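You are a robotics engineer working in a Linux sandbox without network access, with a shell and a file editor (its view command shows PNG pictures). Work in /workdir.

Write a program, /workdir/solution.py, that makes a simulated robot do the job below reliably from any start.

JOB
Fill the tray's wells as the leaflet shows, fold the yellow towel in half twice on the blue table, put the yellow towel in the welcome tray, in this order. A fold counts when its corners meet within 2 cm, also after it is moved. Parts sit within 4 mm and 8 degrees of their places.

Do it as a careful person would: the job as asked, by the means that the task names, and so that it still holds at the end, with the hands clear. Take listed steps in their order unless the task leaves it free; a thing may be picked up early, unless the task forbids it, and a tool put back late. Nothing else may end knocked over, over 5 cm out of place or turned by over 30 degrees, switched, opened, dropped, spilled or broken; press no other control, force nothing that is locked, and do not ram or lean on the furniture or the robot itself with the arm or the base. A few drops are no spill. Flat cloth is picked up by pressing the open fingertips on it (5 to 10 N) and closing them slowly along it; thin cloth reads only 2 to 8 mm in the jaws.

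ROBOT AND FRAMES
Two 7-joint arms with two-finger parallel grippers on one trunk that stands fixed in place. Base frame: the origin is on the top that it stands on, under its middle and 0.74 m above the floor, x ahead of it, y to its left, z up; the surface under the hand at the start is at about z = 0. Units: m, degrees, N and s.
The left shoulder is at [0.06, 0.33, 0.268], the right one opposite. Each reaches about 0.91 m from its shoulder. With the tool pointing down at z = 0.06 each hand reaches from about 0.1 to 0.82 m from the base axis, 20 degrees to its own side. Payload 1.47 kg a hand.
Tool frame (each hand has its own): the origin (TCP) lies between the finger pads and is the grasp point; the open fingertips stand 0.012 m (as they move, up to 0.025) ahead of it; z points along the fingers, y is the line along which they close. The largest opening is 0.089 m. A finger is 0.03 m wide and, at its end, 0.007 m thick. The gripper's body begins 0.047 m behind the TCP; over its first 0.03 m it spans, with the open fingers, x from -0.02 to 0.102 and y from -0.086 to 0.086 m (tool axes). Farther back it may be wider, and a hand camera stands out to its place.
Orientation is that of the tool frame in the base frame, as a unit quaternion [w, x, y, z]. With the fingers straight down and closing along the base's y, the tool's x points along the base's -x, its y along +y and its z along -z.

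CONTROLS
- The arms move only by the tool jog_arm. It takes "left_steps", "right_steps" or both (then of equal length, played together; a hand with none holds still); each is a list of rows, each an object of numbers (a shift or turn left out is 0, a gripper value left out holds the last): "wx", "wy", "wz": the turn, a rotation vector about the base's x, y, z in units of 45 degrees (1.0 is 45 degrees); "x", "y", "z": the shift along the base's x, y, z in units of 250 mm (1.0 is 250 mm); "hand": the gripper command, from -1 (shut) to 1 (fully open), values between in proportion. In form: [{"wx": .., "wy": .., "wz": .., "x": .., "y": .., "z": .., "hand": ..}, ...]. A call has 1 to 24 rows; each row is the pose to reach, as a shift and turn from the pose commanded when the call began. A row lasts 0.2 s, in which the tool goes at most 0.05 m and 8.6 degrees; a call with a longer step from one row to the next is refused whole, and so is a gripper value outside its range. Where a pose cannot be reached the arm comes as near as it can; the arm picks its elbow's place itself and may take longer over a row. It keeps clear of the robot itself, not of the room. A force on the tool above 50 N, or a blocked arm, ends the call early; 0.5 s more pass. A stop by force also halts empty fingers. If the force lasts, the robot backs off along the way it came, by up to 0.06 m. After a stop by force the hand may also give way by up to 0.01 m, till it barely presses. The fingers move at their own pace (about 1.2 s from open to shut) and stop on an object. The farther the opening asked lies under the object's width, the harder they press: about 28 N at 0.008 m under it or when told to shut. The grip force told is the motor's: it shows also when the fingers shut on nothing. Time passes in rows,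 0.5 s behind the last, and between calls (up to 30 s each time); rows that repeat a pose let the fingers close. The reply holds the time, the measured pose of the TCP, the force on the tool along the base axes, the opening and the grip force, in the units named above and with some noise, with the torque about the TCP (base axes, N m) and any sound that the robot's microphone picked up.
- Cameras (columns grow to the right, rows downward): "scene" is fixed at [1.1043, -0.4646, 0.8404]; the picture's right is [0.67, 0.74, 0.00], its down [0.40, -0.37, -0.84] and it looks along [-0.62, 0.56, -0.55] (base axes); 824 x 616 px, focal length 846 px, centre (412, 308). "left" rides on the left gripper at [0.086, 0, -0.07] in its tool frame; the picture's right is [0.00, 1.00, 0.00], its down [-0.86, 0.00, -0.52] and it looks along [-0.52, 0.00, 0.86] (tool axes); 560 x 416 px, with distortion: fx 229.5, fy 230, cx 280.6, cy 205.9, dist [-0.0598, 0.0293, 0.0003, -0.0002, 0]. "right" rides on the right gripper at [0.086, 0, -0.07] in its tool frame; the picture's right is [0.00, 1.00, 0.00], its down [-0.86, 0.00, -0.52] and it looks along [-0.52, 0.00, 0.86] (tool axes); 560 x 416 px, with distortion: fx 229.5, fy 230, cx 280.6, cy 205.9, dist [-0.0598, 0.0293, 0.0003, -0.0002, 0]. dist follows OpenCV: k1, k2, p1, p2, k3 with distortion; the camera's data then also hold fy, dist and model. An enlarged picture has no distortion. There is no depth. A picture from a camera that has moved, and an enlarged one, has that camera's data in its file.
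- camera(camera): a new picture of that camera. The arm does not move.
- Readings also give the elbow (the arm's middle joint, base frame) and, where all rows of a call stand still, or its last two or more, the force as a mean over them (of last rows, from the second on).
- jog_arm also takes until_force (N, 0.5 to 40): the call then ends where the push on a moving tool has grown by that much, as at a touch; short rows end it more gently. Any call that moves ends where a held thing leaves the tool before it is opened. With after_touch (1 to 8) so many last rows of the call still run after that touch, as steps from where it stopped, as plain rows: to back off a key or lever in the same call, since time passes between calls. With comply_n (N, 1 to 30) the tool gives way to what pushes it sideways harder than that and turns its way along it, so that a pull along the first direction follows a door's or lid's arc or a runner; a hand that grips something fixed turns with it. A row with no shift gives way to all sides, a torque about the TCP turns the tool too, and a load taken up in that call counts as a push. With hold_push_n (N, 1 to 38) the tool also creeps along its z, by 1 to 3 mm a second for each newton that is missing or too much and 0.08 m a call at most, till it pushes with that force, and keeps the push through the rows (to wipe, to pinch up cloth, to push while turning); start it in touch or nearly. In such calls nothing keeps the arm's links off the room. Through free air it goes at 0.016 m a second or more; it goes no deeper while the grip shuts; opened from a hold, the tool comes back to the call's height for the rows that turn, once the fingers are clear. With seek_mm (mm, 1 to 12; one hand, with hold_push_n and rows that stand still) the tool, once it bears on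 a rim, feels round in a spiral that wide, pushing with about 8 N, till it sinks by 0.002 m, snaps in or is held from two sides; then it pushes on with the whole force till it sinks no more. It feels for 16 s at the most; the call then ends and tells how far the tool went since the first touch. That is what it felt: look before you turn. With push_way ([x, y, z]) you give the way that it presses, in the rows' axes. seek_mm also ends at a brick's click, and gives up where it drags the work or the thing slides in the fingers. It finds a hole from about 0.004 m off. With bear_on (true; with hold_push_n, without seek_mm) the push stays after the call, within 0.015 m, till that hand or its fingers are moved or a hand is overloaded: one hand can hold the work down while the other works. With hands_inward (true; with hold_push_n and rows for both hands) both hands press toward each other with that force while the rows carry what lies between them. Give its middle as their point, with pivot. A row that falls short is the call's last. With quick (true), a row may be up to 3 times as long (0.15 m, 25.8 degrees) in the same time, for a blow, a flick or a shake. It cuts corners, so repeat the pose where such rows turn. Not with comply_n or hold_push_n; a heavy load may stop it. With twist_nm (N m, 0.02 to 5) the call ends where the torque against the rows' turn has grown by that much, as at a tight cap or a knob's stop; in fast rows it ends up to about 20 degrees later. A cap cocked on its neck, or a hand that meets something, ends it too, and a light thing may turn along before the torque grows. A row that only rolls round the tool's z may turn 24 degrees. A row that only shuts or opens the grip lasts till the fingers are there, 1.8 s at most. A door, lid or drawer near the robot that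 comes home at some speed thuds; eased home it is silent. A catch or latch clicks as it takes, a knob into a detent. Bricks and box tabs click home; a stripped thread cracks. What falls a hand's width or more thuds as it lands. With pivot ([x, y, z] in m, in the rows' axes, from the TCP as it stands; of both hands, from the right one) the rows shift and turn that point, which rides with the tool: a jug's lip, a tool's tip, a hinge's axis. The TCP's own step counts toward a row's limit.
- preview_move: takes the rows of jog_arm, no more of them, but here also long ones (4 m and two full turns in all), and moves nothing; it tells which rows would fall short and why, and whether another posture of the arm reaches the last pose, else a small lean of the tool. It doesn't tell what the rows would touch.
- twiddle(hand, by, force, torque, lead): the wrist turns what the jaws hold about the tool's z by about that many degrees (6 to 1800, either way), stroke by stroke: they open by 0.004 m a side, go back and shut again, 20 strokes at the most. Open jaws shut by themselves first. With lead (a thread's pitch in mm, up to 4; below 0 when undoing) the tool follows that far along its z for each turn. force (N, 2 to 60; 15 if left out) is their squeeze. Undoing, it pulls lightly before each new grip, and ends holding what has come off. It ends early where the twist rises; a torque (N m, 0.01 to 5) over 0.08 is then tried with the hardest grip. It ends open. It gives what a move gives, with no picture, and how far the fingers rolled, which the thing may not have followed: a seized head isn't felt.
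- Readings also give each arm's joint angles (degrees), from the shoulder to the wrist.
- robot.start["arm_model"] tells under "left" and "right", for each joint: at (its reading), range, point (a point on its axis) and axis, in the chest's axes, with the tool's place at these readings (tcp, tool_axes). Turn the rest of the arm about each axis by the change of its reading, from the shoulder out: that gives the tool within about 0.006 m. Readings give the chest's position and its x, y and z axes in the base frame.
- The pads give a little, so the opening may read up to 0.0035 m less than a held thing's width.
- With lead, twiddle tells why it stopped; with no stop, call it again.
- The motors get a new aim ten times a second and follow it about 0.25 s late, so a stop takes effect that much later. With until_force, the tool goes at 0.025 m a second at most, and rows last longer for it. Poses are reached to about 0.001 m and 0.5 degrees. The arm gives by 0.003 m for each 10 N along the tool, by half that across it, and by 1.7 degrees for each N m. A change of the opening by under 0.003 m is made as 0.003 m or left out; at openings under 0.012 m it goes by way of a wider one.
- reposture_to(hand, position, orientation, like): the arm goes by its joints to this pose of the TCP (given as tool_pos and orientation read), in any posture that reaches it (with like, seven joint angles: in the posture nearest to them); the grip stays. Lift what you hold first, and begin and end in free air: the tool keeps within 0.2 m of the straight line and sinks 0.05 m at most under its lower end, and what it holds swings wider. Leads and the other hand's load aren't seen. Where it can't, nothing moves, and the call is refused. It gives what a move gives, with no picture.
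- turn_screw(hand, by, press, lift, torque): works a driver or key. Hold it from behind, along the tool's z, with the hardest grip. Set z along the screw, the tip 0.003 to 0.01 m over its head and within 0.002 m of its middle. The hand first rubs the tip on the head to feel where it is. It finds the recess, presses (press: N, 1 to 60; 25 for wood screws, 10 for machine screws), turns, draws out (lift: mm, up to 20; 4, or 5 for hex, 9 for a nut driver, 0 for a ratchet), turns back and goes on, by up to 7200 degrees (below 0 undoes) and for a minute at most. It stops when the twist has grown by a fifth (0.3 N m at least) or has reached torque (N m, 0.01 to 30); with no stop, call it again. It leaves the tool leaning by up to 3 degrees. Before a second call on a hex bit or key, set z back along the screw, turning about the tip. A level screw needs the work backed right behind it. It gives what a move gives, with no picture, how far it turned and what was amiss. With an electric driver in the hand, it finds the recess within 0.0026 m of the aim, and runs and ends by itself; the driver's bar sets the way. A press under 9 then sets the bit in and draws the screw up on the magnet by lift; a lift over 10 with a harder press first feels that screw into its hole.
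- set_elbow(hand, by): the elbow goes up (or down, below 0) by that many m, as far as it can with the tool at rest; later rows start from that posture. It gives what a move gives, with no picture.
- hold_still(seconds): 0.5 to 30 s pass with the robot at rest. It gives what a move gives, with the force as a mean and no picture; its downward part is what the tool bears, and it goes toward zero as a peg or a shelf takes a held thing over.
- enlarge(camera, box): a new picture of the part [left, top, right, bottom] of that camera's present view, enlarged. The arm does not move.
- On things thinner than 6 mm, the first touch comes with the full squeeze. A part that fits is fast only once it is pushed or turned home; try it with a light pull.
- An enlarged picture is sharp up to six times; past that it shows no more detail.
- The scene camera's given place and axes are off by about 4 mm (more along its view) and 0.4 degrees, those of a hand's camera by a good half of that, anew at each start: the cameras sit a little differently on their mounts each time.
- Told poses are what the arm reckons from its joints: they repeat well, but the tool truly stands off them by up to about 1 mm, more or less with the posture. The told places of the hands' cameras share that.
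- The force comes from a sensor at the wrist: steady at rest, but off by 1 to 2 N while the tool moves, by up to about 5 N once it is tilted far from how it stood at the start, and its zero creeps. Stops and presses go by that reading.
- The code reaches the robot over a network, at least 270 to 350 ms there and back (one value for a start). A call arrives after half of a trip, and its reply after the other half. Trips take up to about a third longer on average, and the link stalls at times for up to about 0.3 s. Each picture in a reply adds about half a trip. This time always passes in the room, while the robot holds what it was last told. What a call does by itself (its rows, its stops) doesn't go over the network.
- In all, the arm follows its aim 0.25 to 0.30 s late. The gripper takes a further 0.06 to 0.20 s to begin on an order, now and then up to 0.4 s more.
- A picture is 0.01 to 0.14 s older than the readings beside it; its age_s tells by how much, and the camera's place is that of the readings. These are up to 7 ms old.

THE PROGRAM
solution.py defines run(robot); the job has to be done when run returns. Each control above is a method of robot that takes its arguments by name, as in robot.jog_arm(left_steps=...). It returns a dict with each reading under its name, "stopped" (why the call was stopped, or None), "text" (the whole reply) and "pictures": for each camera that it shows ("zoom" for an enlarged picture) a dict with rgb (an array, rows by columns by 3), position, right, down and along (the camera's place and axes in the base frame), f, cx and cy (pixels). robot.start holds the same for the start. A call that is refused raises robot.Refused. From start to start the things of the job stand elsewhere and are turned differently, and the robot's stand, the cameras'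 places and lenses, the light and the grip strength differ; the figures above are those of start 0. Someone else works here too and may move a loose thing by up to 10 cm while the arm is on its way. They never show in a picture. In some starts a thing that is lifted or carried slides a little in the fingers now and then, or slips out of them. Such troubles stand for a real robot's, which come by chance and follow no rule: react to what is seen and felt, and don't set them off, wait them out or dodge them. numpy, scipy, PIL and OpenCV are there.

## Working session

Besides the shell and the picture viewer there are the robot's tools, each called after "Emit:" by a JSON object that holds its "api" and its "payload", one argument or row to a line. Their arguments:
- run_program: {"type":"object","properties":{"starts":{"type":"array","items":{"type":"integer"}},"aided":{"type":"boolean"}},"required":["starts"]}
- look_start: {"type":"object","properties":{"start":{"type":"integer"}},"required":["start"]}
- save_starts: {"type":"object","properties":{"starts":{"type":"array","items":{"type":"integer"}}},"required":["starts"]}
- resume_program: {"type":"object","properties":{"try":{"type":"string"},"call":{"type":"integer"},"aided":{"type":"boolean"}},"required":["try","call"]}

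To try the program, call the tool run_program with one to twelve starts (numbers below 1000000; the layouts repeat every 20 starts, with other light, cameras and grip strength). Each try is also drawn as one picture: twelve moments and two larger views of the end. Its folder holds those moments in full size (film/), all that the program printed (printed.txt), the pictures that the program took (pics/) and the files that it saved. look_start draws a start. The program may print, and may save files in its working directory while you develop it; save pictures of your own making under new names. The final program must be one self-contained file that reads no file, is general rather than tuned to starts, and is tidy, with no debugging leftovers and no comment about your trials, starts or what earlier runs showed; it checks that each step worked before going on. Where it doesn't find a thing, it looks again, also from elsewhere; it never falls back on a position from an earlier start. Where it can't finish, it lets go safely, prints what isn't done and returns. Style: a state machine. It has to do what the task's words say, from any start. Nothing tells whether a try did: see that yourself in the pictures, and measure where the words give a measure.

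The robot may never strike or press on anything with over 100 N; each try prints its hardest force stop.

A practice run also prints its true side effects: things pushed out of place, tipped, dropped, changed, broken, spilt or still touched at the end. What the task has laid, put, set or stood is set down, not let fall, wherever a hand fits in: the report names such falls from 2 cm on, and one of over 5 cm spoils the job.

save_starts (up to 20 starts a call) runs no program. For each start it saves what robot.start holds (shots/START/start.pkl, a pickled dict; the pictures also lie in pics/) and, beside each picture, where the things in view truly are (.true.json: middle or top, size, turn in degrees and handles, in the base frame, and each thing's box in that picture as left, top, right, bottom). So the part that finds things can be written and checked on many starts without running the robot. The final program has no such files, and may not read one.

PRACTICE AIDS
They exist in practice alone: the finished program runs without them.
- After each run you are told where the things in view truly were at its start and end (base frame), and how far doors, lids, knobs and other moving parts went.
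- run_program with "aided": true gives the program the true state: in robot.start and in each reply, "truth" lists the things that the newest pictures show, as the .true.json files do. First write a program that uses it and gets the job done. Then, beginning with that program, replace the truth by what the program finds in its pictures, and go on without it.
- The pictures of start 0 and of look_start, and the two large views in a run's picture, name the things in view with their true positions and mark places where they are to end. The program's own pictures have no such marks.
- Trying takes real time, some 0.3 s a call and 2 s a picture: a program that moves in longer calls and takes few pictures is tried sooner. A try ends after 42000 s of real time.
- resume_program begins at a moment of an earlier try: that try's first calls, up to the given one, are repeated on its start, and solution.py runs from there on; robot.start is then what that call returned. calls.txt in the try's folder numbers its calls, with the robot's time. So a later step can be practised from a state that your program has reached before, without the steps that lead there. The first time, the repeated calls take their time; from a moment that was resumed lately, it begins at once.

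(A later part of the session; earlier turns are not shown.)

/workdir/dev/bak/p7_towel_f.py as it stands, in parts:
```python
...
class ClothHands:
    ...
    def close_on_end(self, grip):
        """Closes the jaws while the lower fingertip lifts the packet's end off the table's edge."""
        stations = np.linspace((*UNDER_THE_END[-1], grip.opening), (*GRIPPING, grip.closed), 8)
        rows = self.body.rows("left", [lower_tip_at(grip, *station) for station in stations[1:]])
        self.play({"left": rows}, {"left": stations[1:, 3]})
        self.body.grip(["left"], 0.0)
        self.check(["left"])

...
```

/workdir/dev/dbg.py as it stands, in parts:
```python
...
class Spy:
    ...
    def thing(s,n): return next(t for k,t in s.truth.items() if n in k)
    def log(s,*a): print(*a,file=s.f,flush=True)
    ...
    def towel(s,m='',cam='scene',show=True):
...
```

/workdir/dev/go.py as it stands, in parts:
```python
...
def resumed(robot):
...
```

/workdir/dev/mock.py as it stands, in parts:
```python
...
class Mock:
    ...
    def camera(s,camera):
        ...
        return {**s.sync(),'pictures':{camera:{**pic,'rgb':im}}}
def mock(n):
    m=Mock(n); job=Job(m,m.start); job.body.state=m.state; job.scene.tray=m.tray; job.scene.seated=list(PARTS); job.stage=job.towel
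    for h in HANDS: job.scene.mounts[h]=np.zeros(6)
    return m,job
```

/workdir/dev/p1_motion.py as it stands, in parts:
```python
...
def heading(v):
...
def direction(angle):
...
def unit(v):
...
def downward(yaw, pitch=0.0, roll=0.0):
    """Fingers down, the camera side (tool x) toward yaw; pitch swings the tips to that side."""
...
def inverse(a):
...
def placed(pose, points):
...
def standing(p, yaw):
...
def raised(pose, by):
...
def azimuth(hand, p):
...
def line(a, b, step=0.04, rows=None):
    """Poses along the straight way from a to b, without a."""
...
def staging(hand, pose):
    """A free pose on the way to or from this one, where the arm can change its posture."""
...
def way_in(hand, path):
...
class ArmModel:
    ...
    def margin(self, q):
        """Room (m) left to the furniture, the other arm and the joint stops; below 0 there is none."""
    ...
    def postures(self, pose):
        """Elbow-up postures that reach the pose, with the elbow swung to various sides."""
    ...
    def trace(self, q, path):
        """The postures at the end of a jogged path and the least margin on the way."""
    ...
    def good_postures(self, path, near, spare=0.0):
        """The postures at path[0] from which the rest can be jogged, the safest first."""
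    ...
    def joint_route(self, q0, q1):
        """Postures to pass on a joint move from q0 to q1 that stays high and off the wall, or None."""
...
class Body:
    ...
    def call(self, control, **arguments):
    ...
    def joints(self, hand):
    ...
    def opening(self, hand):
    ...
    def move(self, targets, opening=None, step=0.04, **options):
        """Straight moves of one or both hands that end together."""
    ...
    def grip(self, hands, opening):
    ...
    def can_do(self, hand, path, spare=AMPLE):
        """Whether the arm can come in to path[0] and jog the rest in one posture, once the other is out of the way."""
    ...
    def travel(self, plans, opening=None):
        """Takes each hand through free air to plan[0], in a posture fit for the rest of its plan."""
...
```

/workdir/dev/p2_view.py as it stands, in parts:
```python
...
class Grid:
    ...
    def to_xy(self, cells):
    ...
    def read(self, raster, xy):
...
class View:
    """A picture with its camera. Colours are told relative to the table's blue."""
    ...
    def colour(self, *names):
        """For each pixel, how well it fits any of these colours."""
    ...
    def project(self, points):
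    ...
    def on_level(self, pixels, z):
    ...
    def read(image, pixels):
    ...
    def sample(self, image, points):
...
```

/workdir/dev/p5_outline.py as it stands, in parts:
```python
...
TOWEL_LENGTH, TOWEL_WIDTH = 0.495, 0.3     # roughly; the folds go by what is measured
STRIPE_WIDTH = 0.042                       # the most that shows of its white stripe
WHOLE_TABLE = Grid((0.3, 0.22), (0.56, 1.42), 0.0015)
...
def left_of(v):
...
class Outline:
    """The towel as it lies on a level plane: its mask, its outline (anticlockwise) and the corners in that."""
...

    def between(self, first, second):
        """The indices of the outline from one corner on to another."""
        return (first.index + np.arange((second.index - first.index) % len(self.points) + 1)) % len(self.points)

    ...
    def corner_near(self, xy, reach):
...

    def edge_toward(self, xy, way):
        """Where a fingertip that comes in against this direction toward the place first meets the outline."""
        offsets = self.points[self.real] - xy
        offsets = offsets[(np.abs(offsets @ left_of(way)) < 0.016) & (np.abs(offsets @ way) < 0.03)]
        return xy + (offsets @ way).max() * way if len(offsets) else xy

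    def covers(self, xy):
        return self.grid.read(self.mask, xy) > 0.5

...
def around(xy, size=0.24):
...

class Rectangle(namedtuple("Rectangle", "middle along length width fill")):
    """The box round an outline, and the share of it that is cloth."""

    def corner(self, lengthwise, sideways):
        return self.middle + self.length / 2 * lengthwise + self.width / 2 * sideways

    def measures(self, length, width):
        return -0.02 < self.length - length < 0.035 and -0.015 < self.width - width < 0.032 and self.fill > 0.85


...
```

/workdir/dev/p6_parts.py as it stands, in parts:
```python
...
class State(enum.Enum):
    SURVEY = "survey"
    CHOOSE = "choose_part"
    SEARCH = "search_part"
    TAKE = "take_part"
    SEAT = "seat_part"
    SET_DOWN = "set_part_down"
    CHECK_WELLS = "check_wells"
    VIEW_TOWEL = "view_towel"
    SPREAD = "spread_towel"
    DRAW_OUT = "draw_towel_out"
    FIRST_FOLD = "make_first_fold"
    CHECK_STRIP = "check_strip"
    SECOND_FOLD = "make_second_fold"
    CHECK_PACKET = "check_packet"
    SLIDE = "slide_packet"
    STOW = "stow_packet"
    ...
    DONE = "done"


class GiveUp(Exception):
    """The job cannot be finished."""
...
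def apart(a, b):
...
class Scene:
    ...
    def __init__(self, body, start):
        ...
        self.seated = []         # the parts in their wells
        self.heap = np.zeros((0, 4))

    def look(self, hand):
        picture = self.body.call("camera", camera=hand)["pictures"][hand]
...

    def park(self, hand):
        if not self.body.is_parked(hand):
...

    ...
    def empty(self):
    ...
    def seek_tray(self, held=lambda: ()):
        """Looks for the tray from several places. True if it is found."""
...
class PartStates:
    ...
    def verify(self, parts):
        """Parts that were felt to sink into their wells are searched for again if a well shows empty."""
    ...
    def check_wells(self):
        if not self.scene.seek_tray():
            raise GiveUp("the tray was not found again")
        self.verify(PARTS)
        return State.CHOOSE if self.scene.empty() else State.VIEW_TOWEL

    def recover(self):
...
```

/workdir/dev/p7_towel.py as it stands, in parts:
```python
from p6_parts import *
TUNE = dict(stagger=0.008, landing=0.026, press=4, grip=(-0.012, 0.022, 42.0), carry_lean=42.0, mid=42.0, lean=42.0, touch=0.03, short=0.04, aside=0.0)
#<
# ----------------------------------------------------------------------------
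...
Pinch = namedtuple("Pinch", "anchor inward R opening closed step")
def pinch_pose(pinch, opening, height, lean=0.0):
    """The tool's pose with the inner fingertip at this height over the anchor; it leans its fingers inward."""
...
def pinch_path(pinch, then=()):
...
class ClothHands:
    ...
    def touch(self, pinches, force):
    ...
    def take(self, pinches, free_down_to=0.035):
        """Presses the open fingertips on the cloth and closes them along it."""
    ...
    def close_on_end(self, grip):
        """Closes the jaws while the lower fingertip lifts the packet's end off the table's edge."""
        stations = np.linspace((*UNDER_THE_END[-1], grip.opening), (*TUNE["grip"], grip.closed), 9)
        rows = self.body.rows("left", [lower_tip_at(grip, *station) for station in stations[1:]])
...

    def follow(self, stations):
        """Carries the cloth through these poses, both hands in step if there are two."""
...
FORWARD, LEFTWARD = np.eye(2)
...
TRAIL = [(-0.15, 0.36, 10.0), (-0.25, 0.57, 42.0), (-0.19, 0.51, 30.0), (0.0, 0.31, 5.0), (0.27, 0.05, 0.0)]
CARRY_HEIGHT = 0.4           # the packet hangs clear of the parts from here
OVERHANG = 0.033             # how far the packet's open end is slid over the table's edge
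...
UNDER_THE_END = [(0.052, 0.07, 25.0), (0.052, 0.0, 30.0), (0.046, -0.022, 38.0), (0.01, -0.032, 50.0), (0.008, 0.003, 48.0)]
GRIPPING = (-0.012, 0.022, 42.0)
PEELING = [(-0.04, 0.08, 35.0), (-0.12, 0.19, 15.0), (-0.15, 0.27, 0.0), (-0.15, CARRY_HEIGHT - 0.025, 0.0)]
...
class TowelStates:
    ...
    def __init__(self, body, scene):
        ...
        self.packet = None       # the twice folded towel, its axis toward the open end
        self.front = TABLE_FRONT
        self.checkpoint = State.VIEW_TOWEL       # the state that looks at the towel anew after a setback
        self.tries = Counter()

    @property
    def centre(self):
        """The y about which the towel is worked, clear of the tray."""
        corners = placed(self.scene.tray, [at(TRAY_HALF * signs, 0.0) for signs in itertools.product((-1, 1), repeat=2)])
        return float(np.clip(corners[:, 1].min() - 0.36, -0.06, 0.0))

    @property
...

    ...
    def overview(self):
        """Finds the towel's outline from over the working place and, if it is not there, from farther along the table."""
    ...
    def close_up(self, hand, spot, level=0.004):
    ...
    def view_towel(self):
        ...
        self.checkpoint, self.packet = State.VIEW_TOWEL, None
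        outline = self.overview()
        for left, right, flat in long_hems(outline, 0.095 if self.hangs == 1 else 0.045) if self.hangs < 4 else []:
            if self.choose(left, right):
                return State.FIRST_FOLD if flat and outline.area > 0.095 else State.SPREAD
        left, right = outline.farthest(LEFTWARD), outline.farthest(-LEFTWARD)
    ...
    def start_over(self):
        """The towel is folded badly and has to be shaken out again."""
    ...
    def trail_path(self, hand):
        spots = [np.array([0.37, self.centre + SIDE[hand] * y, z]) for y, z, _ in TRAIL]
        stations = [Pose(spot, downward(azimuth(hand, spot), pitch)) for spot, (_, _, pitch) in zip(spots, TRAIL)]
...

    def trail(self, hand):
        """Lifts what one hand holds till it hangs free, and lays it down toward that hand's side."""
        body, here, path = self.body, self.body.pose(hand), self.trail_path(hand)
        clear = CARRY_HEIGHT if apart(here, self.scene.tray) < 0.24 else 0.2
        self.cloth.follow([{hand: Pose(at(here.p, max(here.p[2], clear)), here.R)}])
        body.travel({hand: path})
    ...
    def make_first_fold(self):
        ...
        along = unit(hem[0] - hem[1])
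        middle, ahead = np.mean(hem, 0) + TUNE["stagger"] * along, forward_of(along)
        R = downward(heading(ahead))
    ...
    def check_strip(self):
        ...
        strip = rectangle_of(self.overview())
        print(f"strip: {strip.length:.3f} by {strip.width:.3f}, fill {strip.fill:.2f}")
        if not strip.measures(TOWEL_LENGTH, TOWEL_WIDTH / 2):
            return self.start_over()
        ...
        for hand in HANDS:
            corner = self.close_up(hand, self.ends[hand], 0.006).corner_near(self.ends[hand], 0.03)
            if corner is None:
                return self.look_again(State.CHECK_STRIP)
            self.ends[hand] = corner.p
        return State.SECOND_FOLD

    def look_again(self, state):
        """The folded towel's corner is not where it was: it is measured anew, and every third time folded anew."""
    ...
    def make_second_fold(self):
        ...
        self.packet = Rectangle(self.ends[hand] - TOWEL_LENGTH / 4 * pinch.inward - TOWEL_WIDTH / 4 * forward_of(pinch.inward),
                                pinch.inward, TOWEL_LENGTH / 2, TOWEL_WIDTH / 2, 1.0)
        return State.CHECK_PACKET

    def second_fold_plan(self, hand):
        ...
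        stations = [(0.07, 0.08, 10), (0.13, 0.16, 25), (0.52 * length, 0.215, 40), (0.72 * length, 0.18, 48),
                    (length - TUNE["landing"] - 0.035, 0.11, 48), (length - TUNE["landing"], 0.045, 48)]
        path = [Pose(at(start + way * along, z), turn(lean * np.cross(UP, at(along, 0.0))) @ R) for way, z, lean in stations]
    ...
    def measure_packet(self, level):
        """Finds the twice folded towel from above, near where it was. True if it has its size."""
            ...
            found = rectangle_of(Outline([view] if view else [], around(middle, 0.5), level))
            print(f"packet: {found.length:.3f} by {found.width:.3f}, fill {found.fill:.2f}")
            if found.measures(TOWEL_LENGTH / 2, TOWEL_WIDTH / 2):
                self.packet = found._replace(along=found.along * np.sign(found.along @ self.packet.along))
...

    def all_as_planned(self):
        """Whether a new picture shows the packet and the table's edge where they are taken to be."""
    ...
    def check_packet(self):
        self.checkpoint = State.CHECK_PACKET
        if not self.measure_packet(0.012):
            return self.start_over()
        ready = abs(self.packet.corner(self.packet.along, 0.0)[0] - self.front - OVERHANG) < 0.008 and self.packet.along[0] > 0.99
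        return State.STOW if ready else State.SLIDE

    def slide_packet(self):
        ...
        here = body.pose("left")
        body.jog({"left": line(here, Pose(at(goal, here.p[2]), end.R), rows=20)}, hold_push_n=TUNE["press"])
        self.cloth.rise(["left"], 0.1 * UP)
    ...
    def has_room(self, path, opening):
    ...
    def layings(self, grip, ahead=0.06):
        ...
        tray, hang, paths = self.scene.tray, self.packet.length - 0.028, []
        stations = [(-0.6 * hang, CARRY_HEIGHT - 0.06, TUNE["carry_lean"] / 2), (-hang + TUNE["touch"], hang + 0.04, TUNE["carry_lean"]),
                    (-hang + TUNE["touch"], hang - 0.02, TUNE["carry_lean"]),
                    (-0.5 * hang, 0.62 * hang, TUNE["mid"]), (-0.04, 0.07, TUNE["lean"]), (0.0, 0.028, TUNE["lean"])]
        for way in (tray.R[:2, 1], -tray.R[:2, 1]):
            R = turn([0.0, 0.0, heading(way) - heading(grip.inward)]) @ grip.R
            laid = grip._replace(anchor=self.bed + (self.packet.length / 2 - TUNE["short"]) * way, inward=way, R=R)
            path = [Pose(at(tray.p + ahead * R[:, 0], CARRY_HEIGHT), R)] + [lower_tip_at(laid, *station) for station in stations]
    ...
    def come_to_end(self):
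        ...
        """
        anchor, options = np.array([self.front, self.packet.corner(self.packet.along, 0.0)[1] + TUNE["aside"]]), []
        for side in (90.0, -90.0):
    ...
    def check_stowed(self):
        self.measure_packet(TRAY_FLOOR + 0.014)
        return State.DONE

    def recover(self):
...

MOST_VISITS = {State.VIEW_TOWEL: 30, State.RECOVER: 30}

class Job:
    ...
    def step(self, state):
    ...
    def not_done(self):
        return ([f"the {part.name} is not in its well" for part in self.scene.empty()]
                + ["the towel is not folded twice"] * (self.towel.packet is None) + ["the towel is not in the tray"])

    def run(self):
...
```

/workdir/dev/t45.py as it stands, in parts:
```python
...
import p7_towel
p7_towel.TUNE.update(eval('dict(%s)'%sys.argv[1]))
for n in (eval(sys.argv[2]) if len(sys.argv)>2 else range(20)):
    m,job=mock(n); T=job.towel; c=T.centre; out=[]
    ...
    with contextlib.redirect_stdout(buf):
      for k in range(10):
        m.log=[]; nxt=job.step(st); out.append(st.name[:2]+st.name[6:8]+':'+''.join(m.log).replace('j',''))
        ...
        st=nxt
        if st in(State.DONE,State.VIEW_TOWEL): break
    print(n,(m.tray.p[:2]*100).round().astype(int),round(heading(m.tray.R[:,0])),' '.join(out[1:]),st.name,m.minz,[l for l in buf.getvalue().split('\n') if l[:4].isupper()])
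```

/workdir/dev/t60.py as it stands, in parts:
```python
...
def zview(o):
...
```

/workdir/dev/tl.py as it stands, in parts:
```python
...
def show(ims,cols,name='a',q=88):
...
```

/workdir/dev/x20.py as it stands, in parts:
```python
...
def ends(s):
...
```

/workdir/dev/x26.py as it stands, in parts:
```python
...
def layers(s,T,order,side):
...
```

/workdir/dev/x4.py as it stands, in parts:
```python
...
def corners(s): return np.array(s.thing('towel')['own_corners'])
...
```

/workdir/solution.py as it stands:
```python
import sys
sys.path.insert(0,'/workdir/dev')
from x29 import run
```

```bash
cd /workdir/dev; python3 - <<'E'
import re
def sub(f,a,b,n=1):
    s=open(f).read(); assert s.count(a)>=1,(f,a); assert n!=1 or s.count(a)==1,(f,a,s.count(a)); open(f,'w').write(s.replace(a,b))
f='p5_outline.py'
s=open(f).read(); i=s.index('    def edge_toward'); j=s.index('    def covers'); open(f,'w').write(s[:i]+s[j:])
sub(f,'''    def between(self, first, second):''','''    @property
    def core(self):
        """The place that lies deepest inside the outline."""
        return self.grid.to_xy(np.unravel_index(ndimage.distance_transform_edt(self.mask).argmax(), self.mask.shape)[::-1])

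    def between(self, first, second):''')
sub(f,'''class Rectangle(''','''def corner_spread(view, corner, floor, top):
    """How far the top layer is set back from the lowest at a corner of the folded towel, from an enlarged picture."""
    depth, recesses = np.arange(-0.025, 0.04, 0.00025), []
    for inward, along in (corner.sides, corner.sides[::-1]):
        xy = corner.p + np.arange(0.012, 0.034, 0.00025)[:, None, None] * along + depth[:, None] * inward
        spots = np.dstack([xy, np.full(xy.shape[:2], top)])
        fine, coarse = (ndimage.gaussian_filter(view.sample(view.tones, spots), (4, blur, 0), order=(0, 1, 0)) for blur in (1.6, 8))
        warmth, _, lightness = np.moveaxis(fine - coarse, 2, 0)
        outermost = (view.sample(view.colour("yellow"), spots) > 0.5).argmax(1)
        innermost = np.where(np.hypot(0.6 * warmth, lightness) > 0.0125, depth, depth[0]).max(1) - 0.002
        lowest = view.on_level(view.project(spots[np.arange(len(spots)), outermost]), floor + LAYER / 2)
        recesses.append(max(0.0, np.median(innermost - (lowest[:, :2] - corner.p) @ inward)))
    return float(np.hypot(*recesses))


class Rectangle(''')
sub(f,'''STRIPE_WIDTH = 0.042 ''','''LAYER = 0.006                              # its thickness
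STRIPE_WIDTH = 0.042 ''')

f='p6_parts.py'
sub(f,'''    DRAW_OUT = "draw_towel_out"
''','''    DRAW_OUT = "draw_towel_out"
    LIFT_OUT = "lift_towel_out"
''')
sub(f,'''        self.heap = np.zeros((0, 4))
''','''        self.heap = np.zeros((0, 4))
        self.stowed = False      # whether the towel was seen to lie folded in the tray
''')
sub(f,'''    def park(self, hand):''','''    def enlarged(self, hand, view, point):
        """A new, enlarged picture of what this view shows round a point."""
        half = np.array([96, 72])
        middle = np.clip(view.project(point), half, view.size - half).round().astype(int)
        picture = self.body.call("enlarge", camera=hand, box=[*(middle - half).tolist(), *(middle + half).tolist()])["pictures"]["zoom"]
        return View(picture, self.mounts[hand], view.table_colour)

    def park(self, hand):''')
sub(f,'''        if not self.scene.seek_tray():
            raise GiveUp("the tray was not found again")
        self.verify(PARTS)
        return State.CHOOSE if self.scene.empty() else State.VIEW_TOWEL
''','''        """Looks at all wells, before the towel is folded and once more when it is in the tray."""
        scene = self.scene
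        if not (scene.stowed or scene.seek_tray()):
            raise GiveUp("the tray was not found again")
        self.verify(PARTS)
        if scene.empty():
            scene.stowed = False
            return State.CHOOSE
        return State.DONE if scene.stowed else State.VIEW_TOWEL
''')

f='p7_towel.py'
sub(f,'''TUNE = dict(stagger=0.008, landing=0.026, press=4, grip=(-0.012, 0.022, 42.0), carry_lean=42.0, mid=42.0, lean=42.0, touch=0.03, short=0.04, aside=0.0)
''','')
sub(f,'(*TUNE["grip"], grip.closed)','(*GRIPPING, grip.closed)')
sub(f,'GRIPPING = (-0.012, 0.022, 42.0)','GRIPPING = (-0.022, 0.03, 25.0)\nLAYING_LEAN = 42.0')
sub(f,'TUNE["stagger"] * along','STAGGER * along')
sub(f,'(length - TUNE["landing"] - 0.035, 0.11, 48), (length - TUNE["landing"], 0.045, 48)]','(length - LANDING - 0.035, 0.11, 48), (length - LANDING, 0.045, 48)]')
sub(f,'hold_push_n=TUNE["press"]','hold_push_n=4')
sub(f,'''CARRY_HEIGHT = 0.4 ''','''STAGGER = 0.003              # the upper hem is laid so far to the left, since the second fold pushes it back out
LANDING = 0.0215             # the strip's end is let go so far short of the other end, over which it then falls
CARRY_HEIGHT = 0.4 ''')
sub(f,'''        stations = [(-0.6 * hang, CARRY_HEIGHT - 0.06, TUNE["carry_lean"] / 2), (-hang + TUNE["touch"], hang + 0.04, TUNE["carry_lean"]),
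                    (-hang + TUNE["touch"], hang - 0.02, TUNE["carry_lean"]),
                    (-0.5 * hang, 0.62 * hang, TUNE["mid"]), (-0.04, 0.07, TUNE["lean"]), (0.0, 0.028, TUNE["lean"])]
''','''        taut = [(0.013 - hang, hang + 0.04), (0.013 - hang, hang - 0.02), (-0.5 * hang, 0.62 * hang), (-0.04, 0.07), (0.0, 0.028)]
        stations = [(-0.6 * hang, CARRY_HEIGHT - 0.06, LAYING_LEAN / 2)] + [(out, z, LAYING_LEAN) for out, z in taut]
''')
sub(f,'(self.packet.length / 2 - TUNE["short"])','(self.packet.length / 2 - 0.04)')
sub(f,'''[1] + TUNE["aside"]]), []''','''[1] + 0.007 * self.hem_side]), []''')
sub(f,'''        self.front = TABLE_FRONT
''','''        self.hem_side = 1.0      # 1 if its hems lie to the left of that axis, -1 if to the right
        self.front = TABLE_FRONT
''')
sub(f,'''        outline = self.overview()
        for left''','''        outline = self.overview()
        if (np.abs(placed(inverse(self.scene.tray), at(outline.core, 0.0))[:2]) < TRAY_HALF).all():
            return State.LIFT_OUT
        for left''')
sub(f,'''    def trail(self, hand):
        """Lifts what one hand holds till it hangs free, and lays it down toward that hand's side."""
        body, here, path = self.body, self.body.pose(hand), self.trail_path(hand)
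        clear = CARRY_HEIGHT if apart(here, self.scene.tray) < 0.24 else 0.2
''','''    def lift_towel_out(self):
        """Pinches the towel that lies badly in the tray, and takes it back to the table."""
        body, core = self.body, self.outline.core
        body.side_by_side = False
        self.scene.park("right")
        for yaw in azimuth("left", core) + np.array([0.0, 45.0, -45.0, 90.0, -90.0]):
            inward = direction(yaw + 90.0)
            pinch = Pinch(core + 0.03 * inward, inward, downward(yaw), 0.06, 0.005, 0.0)
            path = [pinch_pose(pinch, pinch.opening, 0.16)] + pinch_path(pinch, [pinch_pose(pinch, pinch.closed, CARRY_HEIGHT)])
            if self.has_room([pinch_pose(pinch, pinch.opening, 0.02)], pinch.opening) and body.can_do("left", path):
                body.travel({"left": path}, pinch.opening)
                self.cloth.take({"left": pinch}, free_down_to=0.08)
                return self.trail("left")
        return State.DRAW_OUT

    def trail(self, hand):
        """Lifts what one hand holds till it hangs free, and lays it down toward that hand's side."""
        body, here, path = self.body, self.body.pose(hand), self.trail_path(hand)
        clear = CARRY_HEIGHT if apart(here, self.scene.tray) < 0.24 else 0.2
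''')
sub(f,'''        print(f"strip: {strip.length:.3f} by {strip.width:.3f}, fill {strip.fill:.2f}")
''','')
sub(f,'''            corner = self.close_up(hand, self.ends[hand], 0.006).corner_near(self.ends[hand], 0.03)
            if corner is None:
                return self.look_again(State.CHECK_STRIP)
            self.ends[hand] = corner.p
        return State.SECOND_FOLD
''','''            corner, spread = self.inspect_corner(hand, self.ends[hand], 0.0, 2)
            if corner is None:
                return self.look_again(State.CHECK_STRIP)
            if self.too_far_apart(spread, 0.016, "the first fold"):
                return self.start_over()
            self.ends[hand] = corner.p
        return State.SECOND_FOLD

    def inspect_corner(self, hand, spot, floor, layers):
        """The folded towel's corner near this spot and how far its layers lie apart; both None if it does not show."""
        view, top = self.scene.look(hand), floor + layers * LAYER
        corner = Outline([view], around(spot), (floor + top) / 2).corner_near(spot, 0.035)
        if corner is None:
            return None, None
        zoom = self.scene.enlarged(hand, view, at(corner.p + 0.008 * sum(corner.sides), top))
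        return corner, corner_spread(zoom, corner, floor, top)

    def too_far_apart(self, spread, limit, step):
        """Whether the corners call for folding anew. After two such rounds the fold is kept, and that is said."""
        print(f"After {step} the corners lie about {100 * spread:.1f} cm apart.")
        self.tries[step] += spread > limit
        if spread > limit and self.tries[step] > 2:
            print("Not done as asked: folding anew has not brought them closer.")
            return False
        return spread > limit
''')
sub(f,'''                                pinch.inward, TOWEL_LENGTH / 2, TOWEL_WIDTH / 2, 1.0)
''','''                                pinch.inward, TOWEL_LENGTH / 2, TOWEL_WIDTH / 2, 1.0)
        self.hem_side = -np.sign(pinch.inward[1])
''')
sub(f,'''            print(f"packet: {found.length:.3f} by {found.width:.3f}, fill {found.fill:.2f}")
''','')
sub(f,'''    def all_as_planned(self):''','''    def packet_is_untidy(self, floor, step):
        """Looks straight down on the packet's four corners. True if it has to be folded anew."""
        body, packet = self.body, self.packet
        hem = self.hem_side * left_of(packet.along)
        spot, outward = packet.corner(packet.along, hem), unit(packet.along + hem)
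        for yaw in heading(outward) + np.array([0.0, 45.0, -45.0, 90.0, -90.0, 135.0, -135.0, 180.0]):
            pose = Pose(at(spot + 0.02 * outward - CAMERA_IN_TOOL[0] * direction(yaw), floor + 0.115), downward(yaw))
            path = [raised(pose, 0.1)] + line(raised(pose, 0.1), pose)
            if self.has_room([pose], body.opening("left")) and body.can_do("left", path):
                body.travel({"left": path})
                body.move({"left": pose})
                corner, spread = self.inspect_corner("left", spot, floor, 4)
                body.move({"left": path[0]})
                if corner is not None:
                    return self.too_far_apart(spread, 0.021, step)
        print(f"After {step} the corners could not be seen from close by.")
        return False

    def all_as_planned(self):''')
sub(f,'''        if not self.measure_packet(0.012):
            return self.start_over()
        ready = abs(self.packet.corner(self.packet.along, 0.0)[0] - self.front - OVERHANG) < 0.008 and self.packet.along[0] > 0.99
        return State.STOW if ready else State.SLIDE
''','''        if not self.measure_packet(2 * LAYER):
            return self.start_over()
        if abs(self.packet.corner(self.packet.along, 0.0)[0] - self.front - OVERHANG) < 0.008 and self.packet.along[0] > 0.99:
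            return State.STOW
        return self.start_over() if self.packet_is_untidy(0.0, "the second fold") else State.SLIDE
''')
sub(f,'''        self.measure_packet(TRAY_FLOOR + 0.014)
        return State.DONE
''','''        """Makes sure that the towel lies in its compartment, still folded."""
        self.checkpoint = State.CHECK_STOWED
        if (not self.measure_packet(TRAY_FLOOR + 2 * LAYER) or np.linalg.norm(self.packet.middle - self.bed) > 0.04
                or self.packet_is_untidy(TRAY_FLOOR, "the way into the tray")):
            return self.start_over()
        self.scene.stowed = True
        return State.CHECK_WELLS
''')
sub(f,'''+ ["the towel is not in the tray"])''','''
                + ["the towel is not in the tray"] * (not self.scene.stowed))''')
sub(f,'(self.towel.packet is None) \n','(self.towel.packet is None)\n')
sub(f,'State.VIEW_TOWEL: 30,','State.VIEW_TOWEL: 45,')
E
grep -n "TUNE\|def close_up\|close_up(" p7_towel.py; sed -n '/^FORWARD/,/^PEELING/p' p7_towel.py
```

```text
200:    def close_up(self, hand, spot, level=0.004):
257:                near = self.close_up(hand, tips[hand])
426:        if self.close_up(hand, start, 0.006).corner_near(start, 0.012) is None:
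FORWARD, LEFTWARD = np.eye(2)
# (x, z, pitch) of both hands: from hanging in front of the table, back over its edge and down
HANGING = (0.57, 0.34, 0.0)
HALF_LAID = [(0.57, 0.28, 0.0), (0.45, 0.23, 0.0), (0.36, 0.17, -6.0), (0.29, 0.13, -10.0)]
LAID = [(0.27, 0.12, -14.0), (0.215, 0.045, -20.0)]
# (y toward the hand's own side, z, pitch) of one hand: up over the table's far side, then back and down
TRAIL = [(-0.15, 0.36, 10.0), (-0.25, 0.57, 42.0), (-0.19, 0.51, 30.0), (0.0, 0.31, 5.0), (0.27, 0.05, 0.0)]
STAGGER = 0.003              # the upper hem is laid so far to the left, since the second fold pushes it back out
LANDING = 0.0215             # the strip's end is let go so far short of the other end, over which it then falls
CARRY_HEIGHT = 0.4           # the packet hangs clear of the parts from here
OVERHANG = 0.033             # how far the packet's open end is slid over the table's edge
# (x from the table's edge, z, lean) of the lower fingertip: round that end and up under it
UNDER_THE_END = [(0.052, 0.07, 25.0), (0.052, 0.0, 30.0), (0.046, -0.022, 38.0), (0.01, -0.032, 50.0), (0.008, 0.003, 48.0)]
GRIPPING = (-0.022, 0.03, 25.0)
LAYING_LEAN = 42.0
PEELING = [(-0.04, 0.08, 35.0), (-0.12, 0.19, 15.0), (-0.15, 0.27, 0.0), (-0.15, CARRY_HEIGHT - 0.025, 0.0)]
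```

```bash
cd /workdir/dev; cat > t62.py <<'E'
from t60 import *
seen=set(); out={2:[],4:[]}
for o in sorted(S,key=lambda o:(len(o['c']),spread(o['c']))):
    key=(o['f'].split('/')[3],round(spread(o['c'])),round(o['cam'][2],2),round(o['cam'][0],1),round(o['cam'][1],1))
    if key in seen or o['cam'][2]>0.205: continue
    seen.add(key); out[len(o['c'])].append('%.0f>%.0f'%(spread(o['c']),1000*corner_spread(zview(o),Corner(o['p'],0,o['sides'],1),o['floor'],o['top'])))
for k in out: print(' '.join(out[k]))
E
python3 t62.py
python3 - <<'E'
s=open('mock.py').read()
s=s.replace("def mock(n):","""    def enlarge(s,camera,box):
        pic=s.camera(camera)['pictures'][camera]; l,t,r,b=box; k=3
        return {'pictures':{'zoom':{**pic,'rgb':cv2.resize(pic['rgb'][t:b,l:r],None,fx=k,fy=k),'f':pic['f']*k,'fy':pic['fy']*k,'cx':(pic['cx']-l)*k,'cy':(pic['cy']-t)*k}},'text':''}
def mock(n):""")
open('mock.py','w').write(s)
s=open('t45.py').read()
s=s.replace("p7_towel.TUNE.update(eval('dict(%s)'%sys.argv[1]))\n","")
s=s.replace("        st=nxt\n","        if st is State.STOW and nxt is State.CHECK_STOWED: m.rect=(standing(at(T.packet.middle,0),heading(T.packet.along)),np.array([0.129,0.082]),0.018)\n        if nxt is State.CHECK_WELLS: nxt=State.VIEW_TOWEL\n        st=nxt\n")
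s=s.replace("if st in(State.DONE,State.VIEW_TOWEL): break","if st in(State.DONE,State.DRAW_OUT,State.RECOVER) or out[-1].startswith('LI'): break").replace("range(10)","range(12)").replace("if l[:4].isupper()","if l[:4].isupper() or 'not' in l")
open('t45.py','w').write(s)
E
nproc; time (for a in "range(0,5)" "range(5,10)" "range(10,15)" "range(15,20)"; do python3 t45.py "" "$a" > o_$(echo $a | tr -dc 0-9).txt 2>&1 & done; wait); cat o_05.txt o_510.txt o_1015.txt o_1520.txt
```

```text
4>2 4>2 4>4 4>2 5>2 5>6 6>0 6>3 6>8 7>5 7>2 7>0 7>5 8>6 8>2 8>8 8>0 9>4 9>0 9>4 9>9 9>10 9>1 9>4 10>3 10>7 10>10 10>11 10>12 10>9 11>11 11>12 11>10 11>10 11>10 12>9 12>11 12>14 13>12 14>13 14>14 14>12 14>17 14>11 15>12 16>13 17>15 18>13 18>15 21>19 25>10 31>31 36>17
7>10 7>9 8>9 8>13 8>8 8>8 8>8 8>8 9>13 9>8 9>10 9>13 9>12 9>13 9>16 9>10 9>12 10>14 10>9 10>18 10>18 10>3 10>5 10>1 10>17 10>11 11>12 11>13 11>14 11>17 12>11 13>14 13>15 13>5 13>10 13>16 14>16 16>16 18>7 18>27 19>14 19>27 19>33 19>32 20>22 20>13 20>13 22>20 24>7 25>40 25>26 26>25 26>13 30>32 30>32 31>45 31>52 31>16 31>18 37>26 51>54
2
0 [23 63] -168 SE_F: CHPA: SL: CHPA: ST:RR CHST: VIOW: LIUT:R VIEW_TOWEL [0.23, 0.4, 0.36] []
1 [24 68] 78 SE_F: CHPA: SL:RR CHPA: ST:R CHST: VIOW: LIUT: VIEW_TOWEL [0.22, 0.2, 0.23] []
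2 [28 59] 89 SE_F: CHPA: SL:R CHPA: ST:RR CHST: VIOW: LIUT: VIEW_TOWEL [0.22, 0.23, 0.4] []
3 [28 71] 125 SE_F: CHPA: SL: CHPA: ST:R CHST: VIOW: LIUT: VIEW_TOWEL [0.23] []
4 [27 62] -23 SE_F: CHPA: SL: CHPA: ST:R CHST: VIOW: LIUT:R VIEW_TOWEL [0.23, 0.26] []
5 [25 59] -104 SE_F: CHPA: SL: CHPA: ST:RR CHST: VIOW: LIUT: VIEW_TOWEL [0.23, 0.4] []
6 [24 63] 163 SE_F: CHPA: SL:RR CHPA: ST:R CHST:R VIOW: LIUT: VIEW_TOWEL [0.22, 0.2, 0.23, 0.25] []
7 [26 71] -23 SE_F: CHPA: SL: CHPA: ST:RR CHST:RR VIOW: LIUT:R VIEW_TOWEL [0.39, 0.37, 0.26, 0.26, 0.36] []
8 [26 59] 16 SE_F: CHPA: SL:RR CHPA: ST:R CHST: VIOW: LIUT:R VIEW_TOWEL [0.22, 0.2, 0.23, 0.26] []
9 [27 60] 64 SE_F: CHPA: SL: CHPA: ST:R CHST: VIOW: LIUT:R VIEW_TOWEL [0.23, 0.26] []
10 [31 49] -172 SE_F: CHPA: SL:RR CHPA: ST:RR CHST: VIOW: LIUT: RECOVER [0.22, 0.21, 0.23, 0.4] ['LIFT_OUT: the left arm has no safe way there']
11 [28 67] 71 SE_F: CHPA: SL: CHPA: ST:R CHST: VIOW: LIUT:RR VIEW_TOWEL [0.23, 0.37, 0.35] []
12 [24 60] -11 SE_F: CHPA: SL: CHPA: ST:RR CHST: VIOW: LIUT:R VIEW_TOWEL [0.37, 0.38, 0.36] []
13 [27 70] 8 SE_F: CHPA: SL: CHPA: ST:R CHST:RR VIOW: LIUT:R VIEW_TOWEL [0.23, 0.25, 0.23, 0.36] []
14 [29 63] 66 SE_F: CHPA: SL:RR CHPA: ST:R CHST: VIOW: LIUT: VIEW_TOWEL [0.22, 0.2, 0.23] []
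15 [27 62] -125 SE_F: CHPA: SL: CHPA: ST:RR CHST: VIOW: LIUT: VIEW_TOWEL [0.37, 0.38] []
16 [24 66] -13 SE_F: CHPA: SL: CHPA: ST:RR CHST: VIOW: LIUT: VIEW_TOWEL [0.39, 0.37] []
17 [24 61] 14 SE_F: CHPA: SL: CHPA: ST:R CHST: VIOW: LIUT:R VIEW_TOWEL [0.23, 0.26] []
18 [27 59] -77 SE_F: CHPA: SL: CHPA: ST:RR CHST: VIOW: LIUT:R VIEW_TOWEL [0.23, 0.4, 0.36] []
19 [26 62] -120 SE_F: CHPA: SL: CHPA: ST:RR CHST: VIOW: LIUT:R VIEW_TOWEL [0.39, 0.38, 0.36] []
real	0m57.882s
user	1m47.767s
sys	0m6.737s
```

```bash
cd /workdir/dev; python3 - <<'E'
f='p7_towel.py'; s=open(f).read()
a=s[s.index('    def lift_towel_out'):s.index('    def trail(self, hand)')]
b='''    def lift_towel_out(self):
        """Pinches the towel that lies badly in the tray, and takes it back to the table."""
        body, core, trail = self.body, self.outline.core, self.trail_path("left")
        body.side_by_side = False
        self.scene.park("right")
        for yaw in azimuth("left", core) + np.array([0.0, 45.0, -45.0, 90.0, -90.0]):
            inward = direction(yaw + 90.0)
            pinch = Pinch(core + 0.03 * inward, inward, downward(yaw), 0.06, 0.005, 0.0)
            path = [pinch_pose(pinch, pinch.opening, 0.16)] + pinch_path(pinch, [pinch_pose(pinch, pinch.closed, CARRY_HEIGHT)])
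            path += arc("left", path[-1], trail[0]) + trail
            if self.has_room([pinch_pose(pinch, pinch.opening, 0.02)], pinch.opening) and body.can_do("left", path):
                body.travel({"left": path}, pinch.opening)
                self.cloth.take({"left": pinch}, free_down_to=0.08)
                return self.trail("left")
        return State.DRAW_OUT

'''
open(f,'w').write(s.replace(a,b))
E
(python3 t45.py "" "range(0,10)" > o0.txt 2>&1 & python3 t45.py "" "range(10,20)" > o1.txt 2>&1; wait); cat o0.txt o1.txt | sed 's/SE_F.*CHST/CHST/'
```

```text
0 [23 63] -168 CHST: VIOW: LIUT: DRAW_OUT [0.23, 0.4] []
1 [24 68] 78 CHST: VIOW: LIUT: VIEW_TOWEL [0.22, 0.2, 0.23] []
2 [28 59] 89 CHST: VIOW: LIUT: DRAW_OUT [0.22, 0.23, 0.4] []
3 [28 71] 125 CHST: VIOW: LIUT:R VIEW_TOWEL [0.23, 0.26] []
4 [27 62] -23 CHST: VIOW: LIUT: DRAW_OUT [0.23] []
5 [25 59] -104 CHST: VIOW: LIUT: DRAW_OUT [0.23, 0.4] []
6 [24 63] 163 CHST:R VIOW: LIUT: DRAW_OUT [0.22, 0.2, 0.23, 0.25] []
7 [26 71] -23 CHST:RR VIOW: LIUT:R VIEW_TOWEL [0.39, 0.37, 0.26, 0.26, 0.26] []
8 [26 59] 16 CHST: VIOW: LIUT: DRAW_OUT [0.22, 0.2, 0.23] []
9 [27 60] 64 CHST: VIOW: LIUT: DRAW_OUT [0.23] []
10 [31 49] -172 CHST: VIOW: LIUT: DRAW_OUT [0.22, 0.21, 0.23, 0.4] []
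11 [28 67] 71 CHST: VIOW: LIUT: DRAW_OUT [0.23] []
12 [24 60] -11 CHST: VIOW: LIUT: DRAW_OUT [0.37, 0.38] []
13 [27 70] 8 CHST:RR VIOW: LIUT:R VIEW_TOWEL [0.23, 0.25, 0.23, 0.26] []
14 [29 63] 66 CHST: VIOW: LIUT: DRAW_OUT [0.22, 0.2, 0.23] []
15 [27 62] -125 CHST: VIOW: LIUT: DRAW_OUT [0.37, 0.38] []
16 [24 66] -13 CHST: VIOW: LIUT:R VIEW_TOWEL [0.39, 0.37, 0.26] []
17 [24 61] 14 CHST: VIOW: LIUT: DRAW_OUT [0.23] []
18 [27 59] -77 CHST: VIOW: LIUT: DRAW_OUT [0.23, 0.4] []
19 [26 62] -120 CHST: VIOW: LIUT: DRAW_OUT [0.39, 0.38] []
```

```bash
cd /workdir/dev; python3 - <<'E'
f='p7_towel.py'; s=open(f).read()
a=s[s.index('    def lift_towel_out'):s.index('    def trail(self, hand)')]
b='''    def lift_towel_out(self):
        """Pinches the towel that lies badly in the tray, and takes it back to the table."""
        body, core = self.body, self.outline.core
        body.side_by_side = False
        self.scene.park("right")
        for yaw in azimuth("left", core) + np.array([0.0, 45.0, -45.0, 90.0, -90.0]):
            inward = direction(yaw + 90.0)
            pinch = Pinch(core + 0.03 * inward, inward, downward(yaw), 0.06, 0.005, 0.0)
            lifted = pinch_pose(pinch, pinch.closed, 0.25)
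            lifting = [lifted, raised(staging("left", lifted), CARRY_HEIGHT - lifted.p[2])]
            path = [pinch_pose(pinch, pinch.opening, 0.16)] + pinch_path(pinch, lifting)
            if self.has_room([pinch_pose(pinch, pinch.opening, 0.02)], pinch.opening) and body.can_do("left", path):
                body.travel({"left": path}, pinch.opening)
                self.cloth.take({"left": pinch}, free_down_to=0.08)
                self.cloth.follow([{"left": pose} for pose in lifting])
                return self.trail("left")
        return State.DRAW_OUT

'''
open(f,'w').write(s.replace(a,b))
E
(python3 t45.py "" "range(0,10)" > o0.txt 2>&1 & python3 t45.py "" "range(10,20)" > o1.txt 2>&1; wait); cat o0.txt o1.txt | sed 's/SE_F.*CHST/CHST/'
```

```text
0 [23 63] -168 CHST: VIOW: LIUT:R VIEW_TOWEL [0.23, 0.4, 0.36] []
1 [24 68] 78 CHST: VIOW: LIUT: VIEW_TOWEL [0.22, 0.2, 0.23] []
2 [28 59] 89 CHST: VIOW: LIUT: VIEW_TOWEL [0.22, 0.23, 0.4] []
3 [28 71] 125 CHST: VIOW: LIUT: VIEW_TOWEL [0.23] []
4 [27 62] -23 CHST: VIOW: LIUT:R VIEW_TOWEL [0.23, 0.26] []
5 [25 59] -104 CHST: VIOW: LIUT:R VIEW_TOWEL [0.23, 0.4, 0.36] []
6 [24 63] 163 CHST:R VIOW: LIUT: VIEW_TOWEL [0.22, 0.2, 0.23, 0.25] []
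7 [26 71] -23 CHST:RR VIOW: LIUT:R VIEW_TOWEL [0.39, 0.37, 0.26, 0.26, 0.36] []
8 [26 59] 16 CHST: VIOW: LIUT:R VIEW_TOWEL [0.22, 0.2, 0.23, 0.26] []
9 [27 60] 64 CHST: VIOW: LIUT:R VIEW_TOWEL [0.23, 0.26] []
10 [31 49] -172 CHST: VIOW: LIUT: RECOVER [0.22, 0.21, 0.23, 0.4] ['LIFT_OUT: the left arm has no safe way there']
11 [28 67] 71 CHST: VIOW: LIUT:RR VIEW_TOWEL [0.23, 0.37, 0.35] []
12 [24 60] -11 CHST: VIOW: LIUT: VIEW_TOWEL [0.37, 0.38] []
13 [27 70] 8 CHST:RR VIOW: LIUT:R VIEW_TOWEL [0.23, 0.25, 0.23, 0.36] []
14 [29 63] 66 CHST: VIOW: LIUT: VIEW_TOWEL [0.22, 0.2, 0.23] []
15 [27 62] -125 CHST: VIOW: LIUT:R VIEW_TOWEL [0.37, 0.38, 0.36] []
16 [24 66] -13 CHST: VIOW: LIUT: VIEW_TOWEL [0.39, 0.37] []
17 [24 61] 14 CHST: VIOW: LIUT:R VIEW_TOWEL [0.23, 0.26] []
18 [27 59] -77 CHST: VIOW: LIUT: VIEW_TOWEL [0.23, 0.4] []
19 [26 62] -120 CHST: VIOW: LIUT: VIEW_TOWEL [0.39, 0.38] []
```

```bash
cd /workdir/dev; cat > t63.py <<'E'
from mock import *
import traceback
m,job=mock(10); T=job.towel; c=T.centre; b=job.body
m.rect=(standing([0.375,c,0],90),np.array([0.25,0.078]),0.006); st=State.CHECK_STRIP
for k in range(12):
    if st is State.LIFT_OUT:
        try: T.lift_towel_out()
        except Setback: print(traceback.format_exc()[-700:]); print(b.pose('left').p,b.joints('left').round(),c)
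        arm=b.arm('left'); way=way_in('left',T.trail_path('left')); G=arm.good_postures(way,b.joints('left')); print(G.round()); print(way[0].p,arm.margin(b.joints('left')[None]))
        for g in G: print(arm.joint_route(b.joints('left'),g) is not None)
        break
    nxt=job.step(st)
    if st is State.SECOND_FOLD and nxt is State.CHECK_PACKET: m.rect=(standing([0.375,c+0.125,0],90),np.array([0.129,0.082]),0.012)
    if st is State.SLIDE and nxt is State.CHECK_PACKET: m.rect=(standing(at(T.packet.middle,0),0),np.array([0.129,0.082]),0.012)
    if st is State.STOW and nxt is State.CHECK_STOWED: m.rect=(standing(at(T.packet.middle,0),heading(T.packet.along)),np.array([0.129,0.082]),0.018)
    st=State.VIEW_TOWEL if nxt is State.CHECK_WELLS else nxt
E
python3 t63.py
```

```text
After the first fold the corners lie about 0.2 cm apart.
After the first fold the corners lie about 0.1 cm apart.
After the second fold the corners lie about 0.0 cm apart.
After the way into the tray the corners lie about 0.0 cm apart.
File "/workdir/dev/t63.py", line 7, in <module>
    try: T.lift_towel_out()
         ~~~~~~~~~~~~~~~~^^
  File "/workdir/dev/p7_towel.py", line 306, in lift_towel_out
    return self.trail("left")
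           ~~~~~~~~~~^^^^^^^^
  File "/workdir/dev/p7_towel.py", line 314, in trail
    body.travel({hand: path})
    ~~~~~~~~~~~^^^^^^^^^^^^^^
  File "/workdir/dev/p1_motion.py", line 454, in travel
    self.jog({hand: self.route(hand, plan) for hand, plan in plans.items()}, opening)
                    ~~~~~~~~~~^^^^^^^^^^^^
  File "/workdir/dev/p1_motion.py", line 450, in route
    raise OutOfReach(f"the {hand} arm has no safe way there")
p1_motion.OutOfReach: the left arm has no safe way there

[0.3711 0.6411 0.4   ] [-68.  -6.  21.  95.   2.  91.  -8.] -0.04931885614266096
[]
[0.4588 0.144  0.36  ] [0.114]
```

```bash
cd /workdir/dev; cat > t64.py <<'E'
from mock import *
import p7_towel
m,job=mock(10); T=job.towel; b=job.body; job.scene.park('right'); job.scene.park('left')
for c in (0,-0.02,-0.04,-0.06):
  type(T).centre=c
  for h in HANDS:
    arm=b.arm(h,alone=True); way=way_in(h,T.trail_path(h)); q=arm.postures(way[0]); print(c,h,np.sort(arm.trace(q,way[1:])[1])[::-1][:5].round(3),end=' ')
  print()
E
python3 t64.py; sed -i 's/spots = \[np.array(\[0.37, self.centre + SIDE\[hand\] \* y, z\]) for y, z, _ in TRAIL\]/spots = [np.array([0.37, SIDE[hand] * max(SIDE[hand] * self.centre + y, -0.25), z]) for y, z, _ in TRAIL]/' p7_towel.py; python3 t64.py
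```

```text
0 left [0.056 0.056 0.055 0.055 0.047] 0 right [0.046 0.046 0.046 0.046 0.046] 
-0.02 left [0.04  0.04  0.04  0.039 0.039] -0.02 right [0.053 0.053 0.053 0.049 0.038] 
-0.04 left [0.017 0.017 0.017 0.016 0.016] -0.04 right [0.06  0.06  0.051 0.039 0.028] 
-0.06 left [-1. -1. -1. -1. -1.] -0.06 right [0.066 0.066 0.053 0.042 0.03 ] 
0 left [0.056 0.056 0.055 0.055 0.047] 0 right [0.046 0.046 0.046 0.046 0.046] 
-0.02 left [0.056 0.056 0.055 0.055 0.054] -0.02 right [0.053 0.053 0.053 0.049 0.038] 
-0.04 left [0.056 0.056 0.055 0.054 0.054] -0.04 right [0.06  0.06  0.051 0.039 0.028] 
-0.06 left [0.041 0.041 0.041 0.04  0.04 ] -0.06 right [0.066 0.066 0.053 0.042 0.03 ] 
```

```bash
cd /workdir/dev; cat > build.py <<'E'
import re,ast
DOC='''"""Fills the welcome tray's wells, folds the yellow towel in half twice and lays it into the tray.

The job is a state machine (State, Job). Every state looks with the hands' cameras, acts, checks the outcome and
names the next state; a Setback leads to RECOVER, and from there to a new look.

The parts are found by their shapes and colours, carried one by one, aimed at their wells by a picture of both and
lowered till they touch. The heaped towel is drawn out and hung out till a long hem lies flat, and is folded along its
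length with both hands. One end is then turned over on to the other. The packet is slid over the table's edge, taken
by its faces and laid into the tray. A fold whose corners lie too far apart is made anew.
"""

'''
parts=[open('p1_motion.py').read()]+[open(f+'.py').read().split('#<\n',1)[1] for f in 'p2_view p3_things p3b_fit p3c_find p4_plan p5_outline p6_parts p7_towel'.split()]
src=DOC+'\n\n\n'.join(p.strip('\n') for p in parts)+'\n'
open('/workdir/solution.py','w').write(src); open('/workdir/dev/final.py','w').write(src)
tree=ast.parse(src); names=set()
for n in ast.walk(tree):
    if isinstance(n,(ast.FunctionDef,ast.ClassDef)): names.add(n.name)
for n in tree.body:
    if isinstance(n,ast.Assign):
        for t in n.targets:
            names|={x.id for x in ast.walk(t) if isinstance(x,ast.Name)}
print('lines',src.count('\n'),'unused',[n for n in names if len(re.findall(r'\b'+n+r'\b',src))<2],'longest',max(map(len,src.split('\n'))))
top=[n.name for n in tree.body if isinstance(n,(ast.FunctionDef,ast.ClassDef))]; print('dups',{n for n in top if top.count(n)>1})
E
python3 build.py
cat > x30.py <<'E'
from go import *
from x26 import layers
def run(robot):
    s,job=resumed(robot); T=job.towel; body=job.body
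    order=np.argsort(np.array(s.thing('towel')['own_corners'])[:,2]); T.hem_side=side=-1
    T.packet=Rectangle(np.array([0.425,T.centre+0.17]),FORWARD,0.257,0.165,1.0)
    state=State.CHECK_PACKET
    try:
      T.measure_packet(0.012); T.packet_is_untidy(0.0,'test'); print(layers(s,T,order,side))
      for k in range(12):
        s.log('#',state.name,s.n); nxt=job.step(state); print(s.n,state.name,'>',nxt.name,round(time.time()-s.t0))
        if state is State.CHECK_STOWED: print(layers(s,T,order,side))
        if state is State.LIFT_OUT: s.camera(camera='scene'); break
        if nxt is State.DONE: nxt=State.VIEW_TOWEL
        state=nxt
    except Exception: print(traceback.format_exc()[-900:])
E
printf "import sys\nsys.path.insert(0,'/workdir/dev')\nfrom x30 import run\n" > ../solution.py
```

```text
lines 2685 unused ['TRAY_RIM'] longest 136
dups set()
```

Emit:
{"api": "resume_program", "payload": {
  "try": "047_start34",
  "call": 288,
  "aided": true
}}

```text
start 34: the program ran to its end; ended at 653 s after 74 calls; force stops 0; side effects: none; picture: runs/055_start34/film.png
truly, at the start (base frame, m): oak welcome tray middle [0.29, 0.633, 0.017], turned 66.0 degrees; blue tooth tumbler middle [0.177, -0.103, 0.043], turned 90.0 degrees; little shampoo bottle middle [0.229, -0.011, 0.039], turned -170.0 degrees; little gel bottle middle [0.094, -0.015, 0.043], turned 9.0 degrees; little lotion bottle middle [0.334, -0.135, 0.046], turned 171.0 degrees; wrapped rose soap middle [0.445, -0.028, 0.031], turned -55.0 degrees; yellow towel middle [0.285, 0.247, 0.022], its own corners [[0.215, 0.169, 0.009], [0.28, 0.336, 0.003], [0.279, 0.276, 0.068], [0.397, 0.128, 0.003]], 26% lying open; welcome tray top [0.306, 0.668, 0.006], turned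 66.0 degrees
truly, at the end (base frame, m): oak welcome tray middle [0.29, 0.633, 0.017], turned 66.0 degrees; blue tooth tumbler middle [0.142, 0.586, 0.049], turned 142.0 degrees; little shampoo bottle middle [0.204, 0.558, 0.045], turned -124.0 degrees; little gel bottle middle [0.252, 0.536, 0.049], turned -7.0 degrees; little lotion bottle middle [0.298, 0.516, 0.052], turned -146.0 degrees; wrapped rose soap middle [0.347, 0.493, 0.037], turned -114.0 degrees; yellow towel middle [0.363, 0.195, 0.018], its own corners [[0.422, 0.209, 0.003], [0.428, 0.141, 0.003], [0.31, 0.028, 0.003], [0.422, 0.218, 0.003]], 26% lying open; blue table top [0.17, 0.3, 0.0], turned 90.0 degrees; welcome tray top [0.306, 0.668, 0.006], turned 66.0 degrees
After test the corners lie about 2.0 cm apart.
D20 0,0,0 6,-3,3 -12,4,14 -10,-2,20
After the second fold the corners lie about 0.6 cm apart.
19 CHECK_PACKET > SLIDE 64
26 SLIDE > CHECK_PACKET 165
29 CHECK_PACKET > STOW 180
43 STOW > CHECK_STOWED 492
After the way into the tray the corners lie about 3.1 cm apart.
52 CHECK_STOWED > VIEW_TOWEL 527
D24 0,0,9 11,-3,14 -9,9,21 -10,9,28
60 VIEW_TOWEL > LIFT_OUT 569
73 LIFT_OUT > VIEW_TOWEL 873
```

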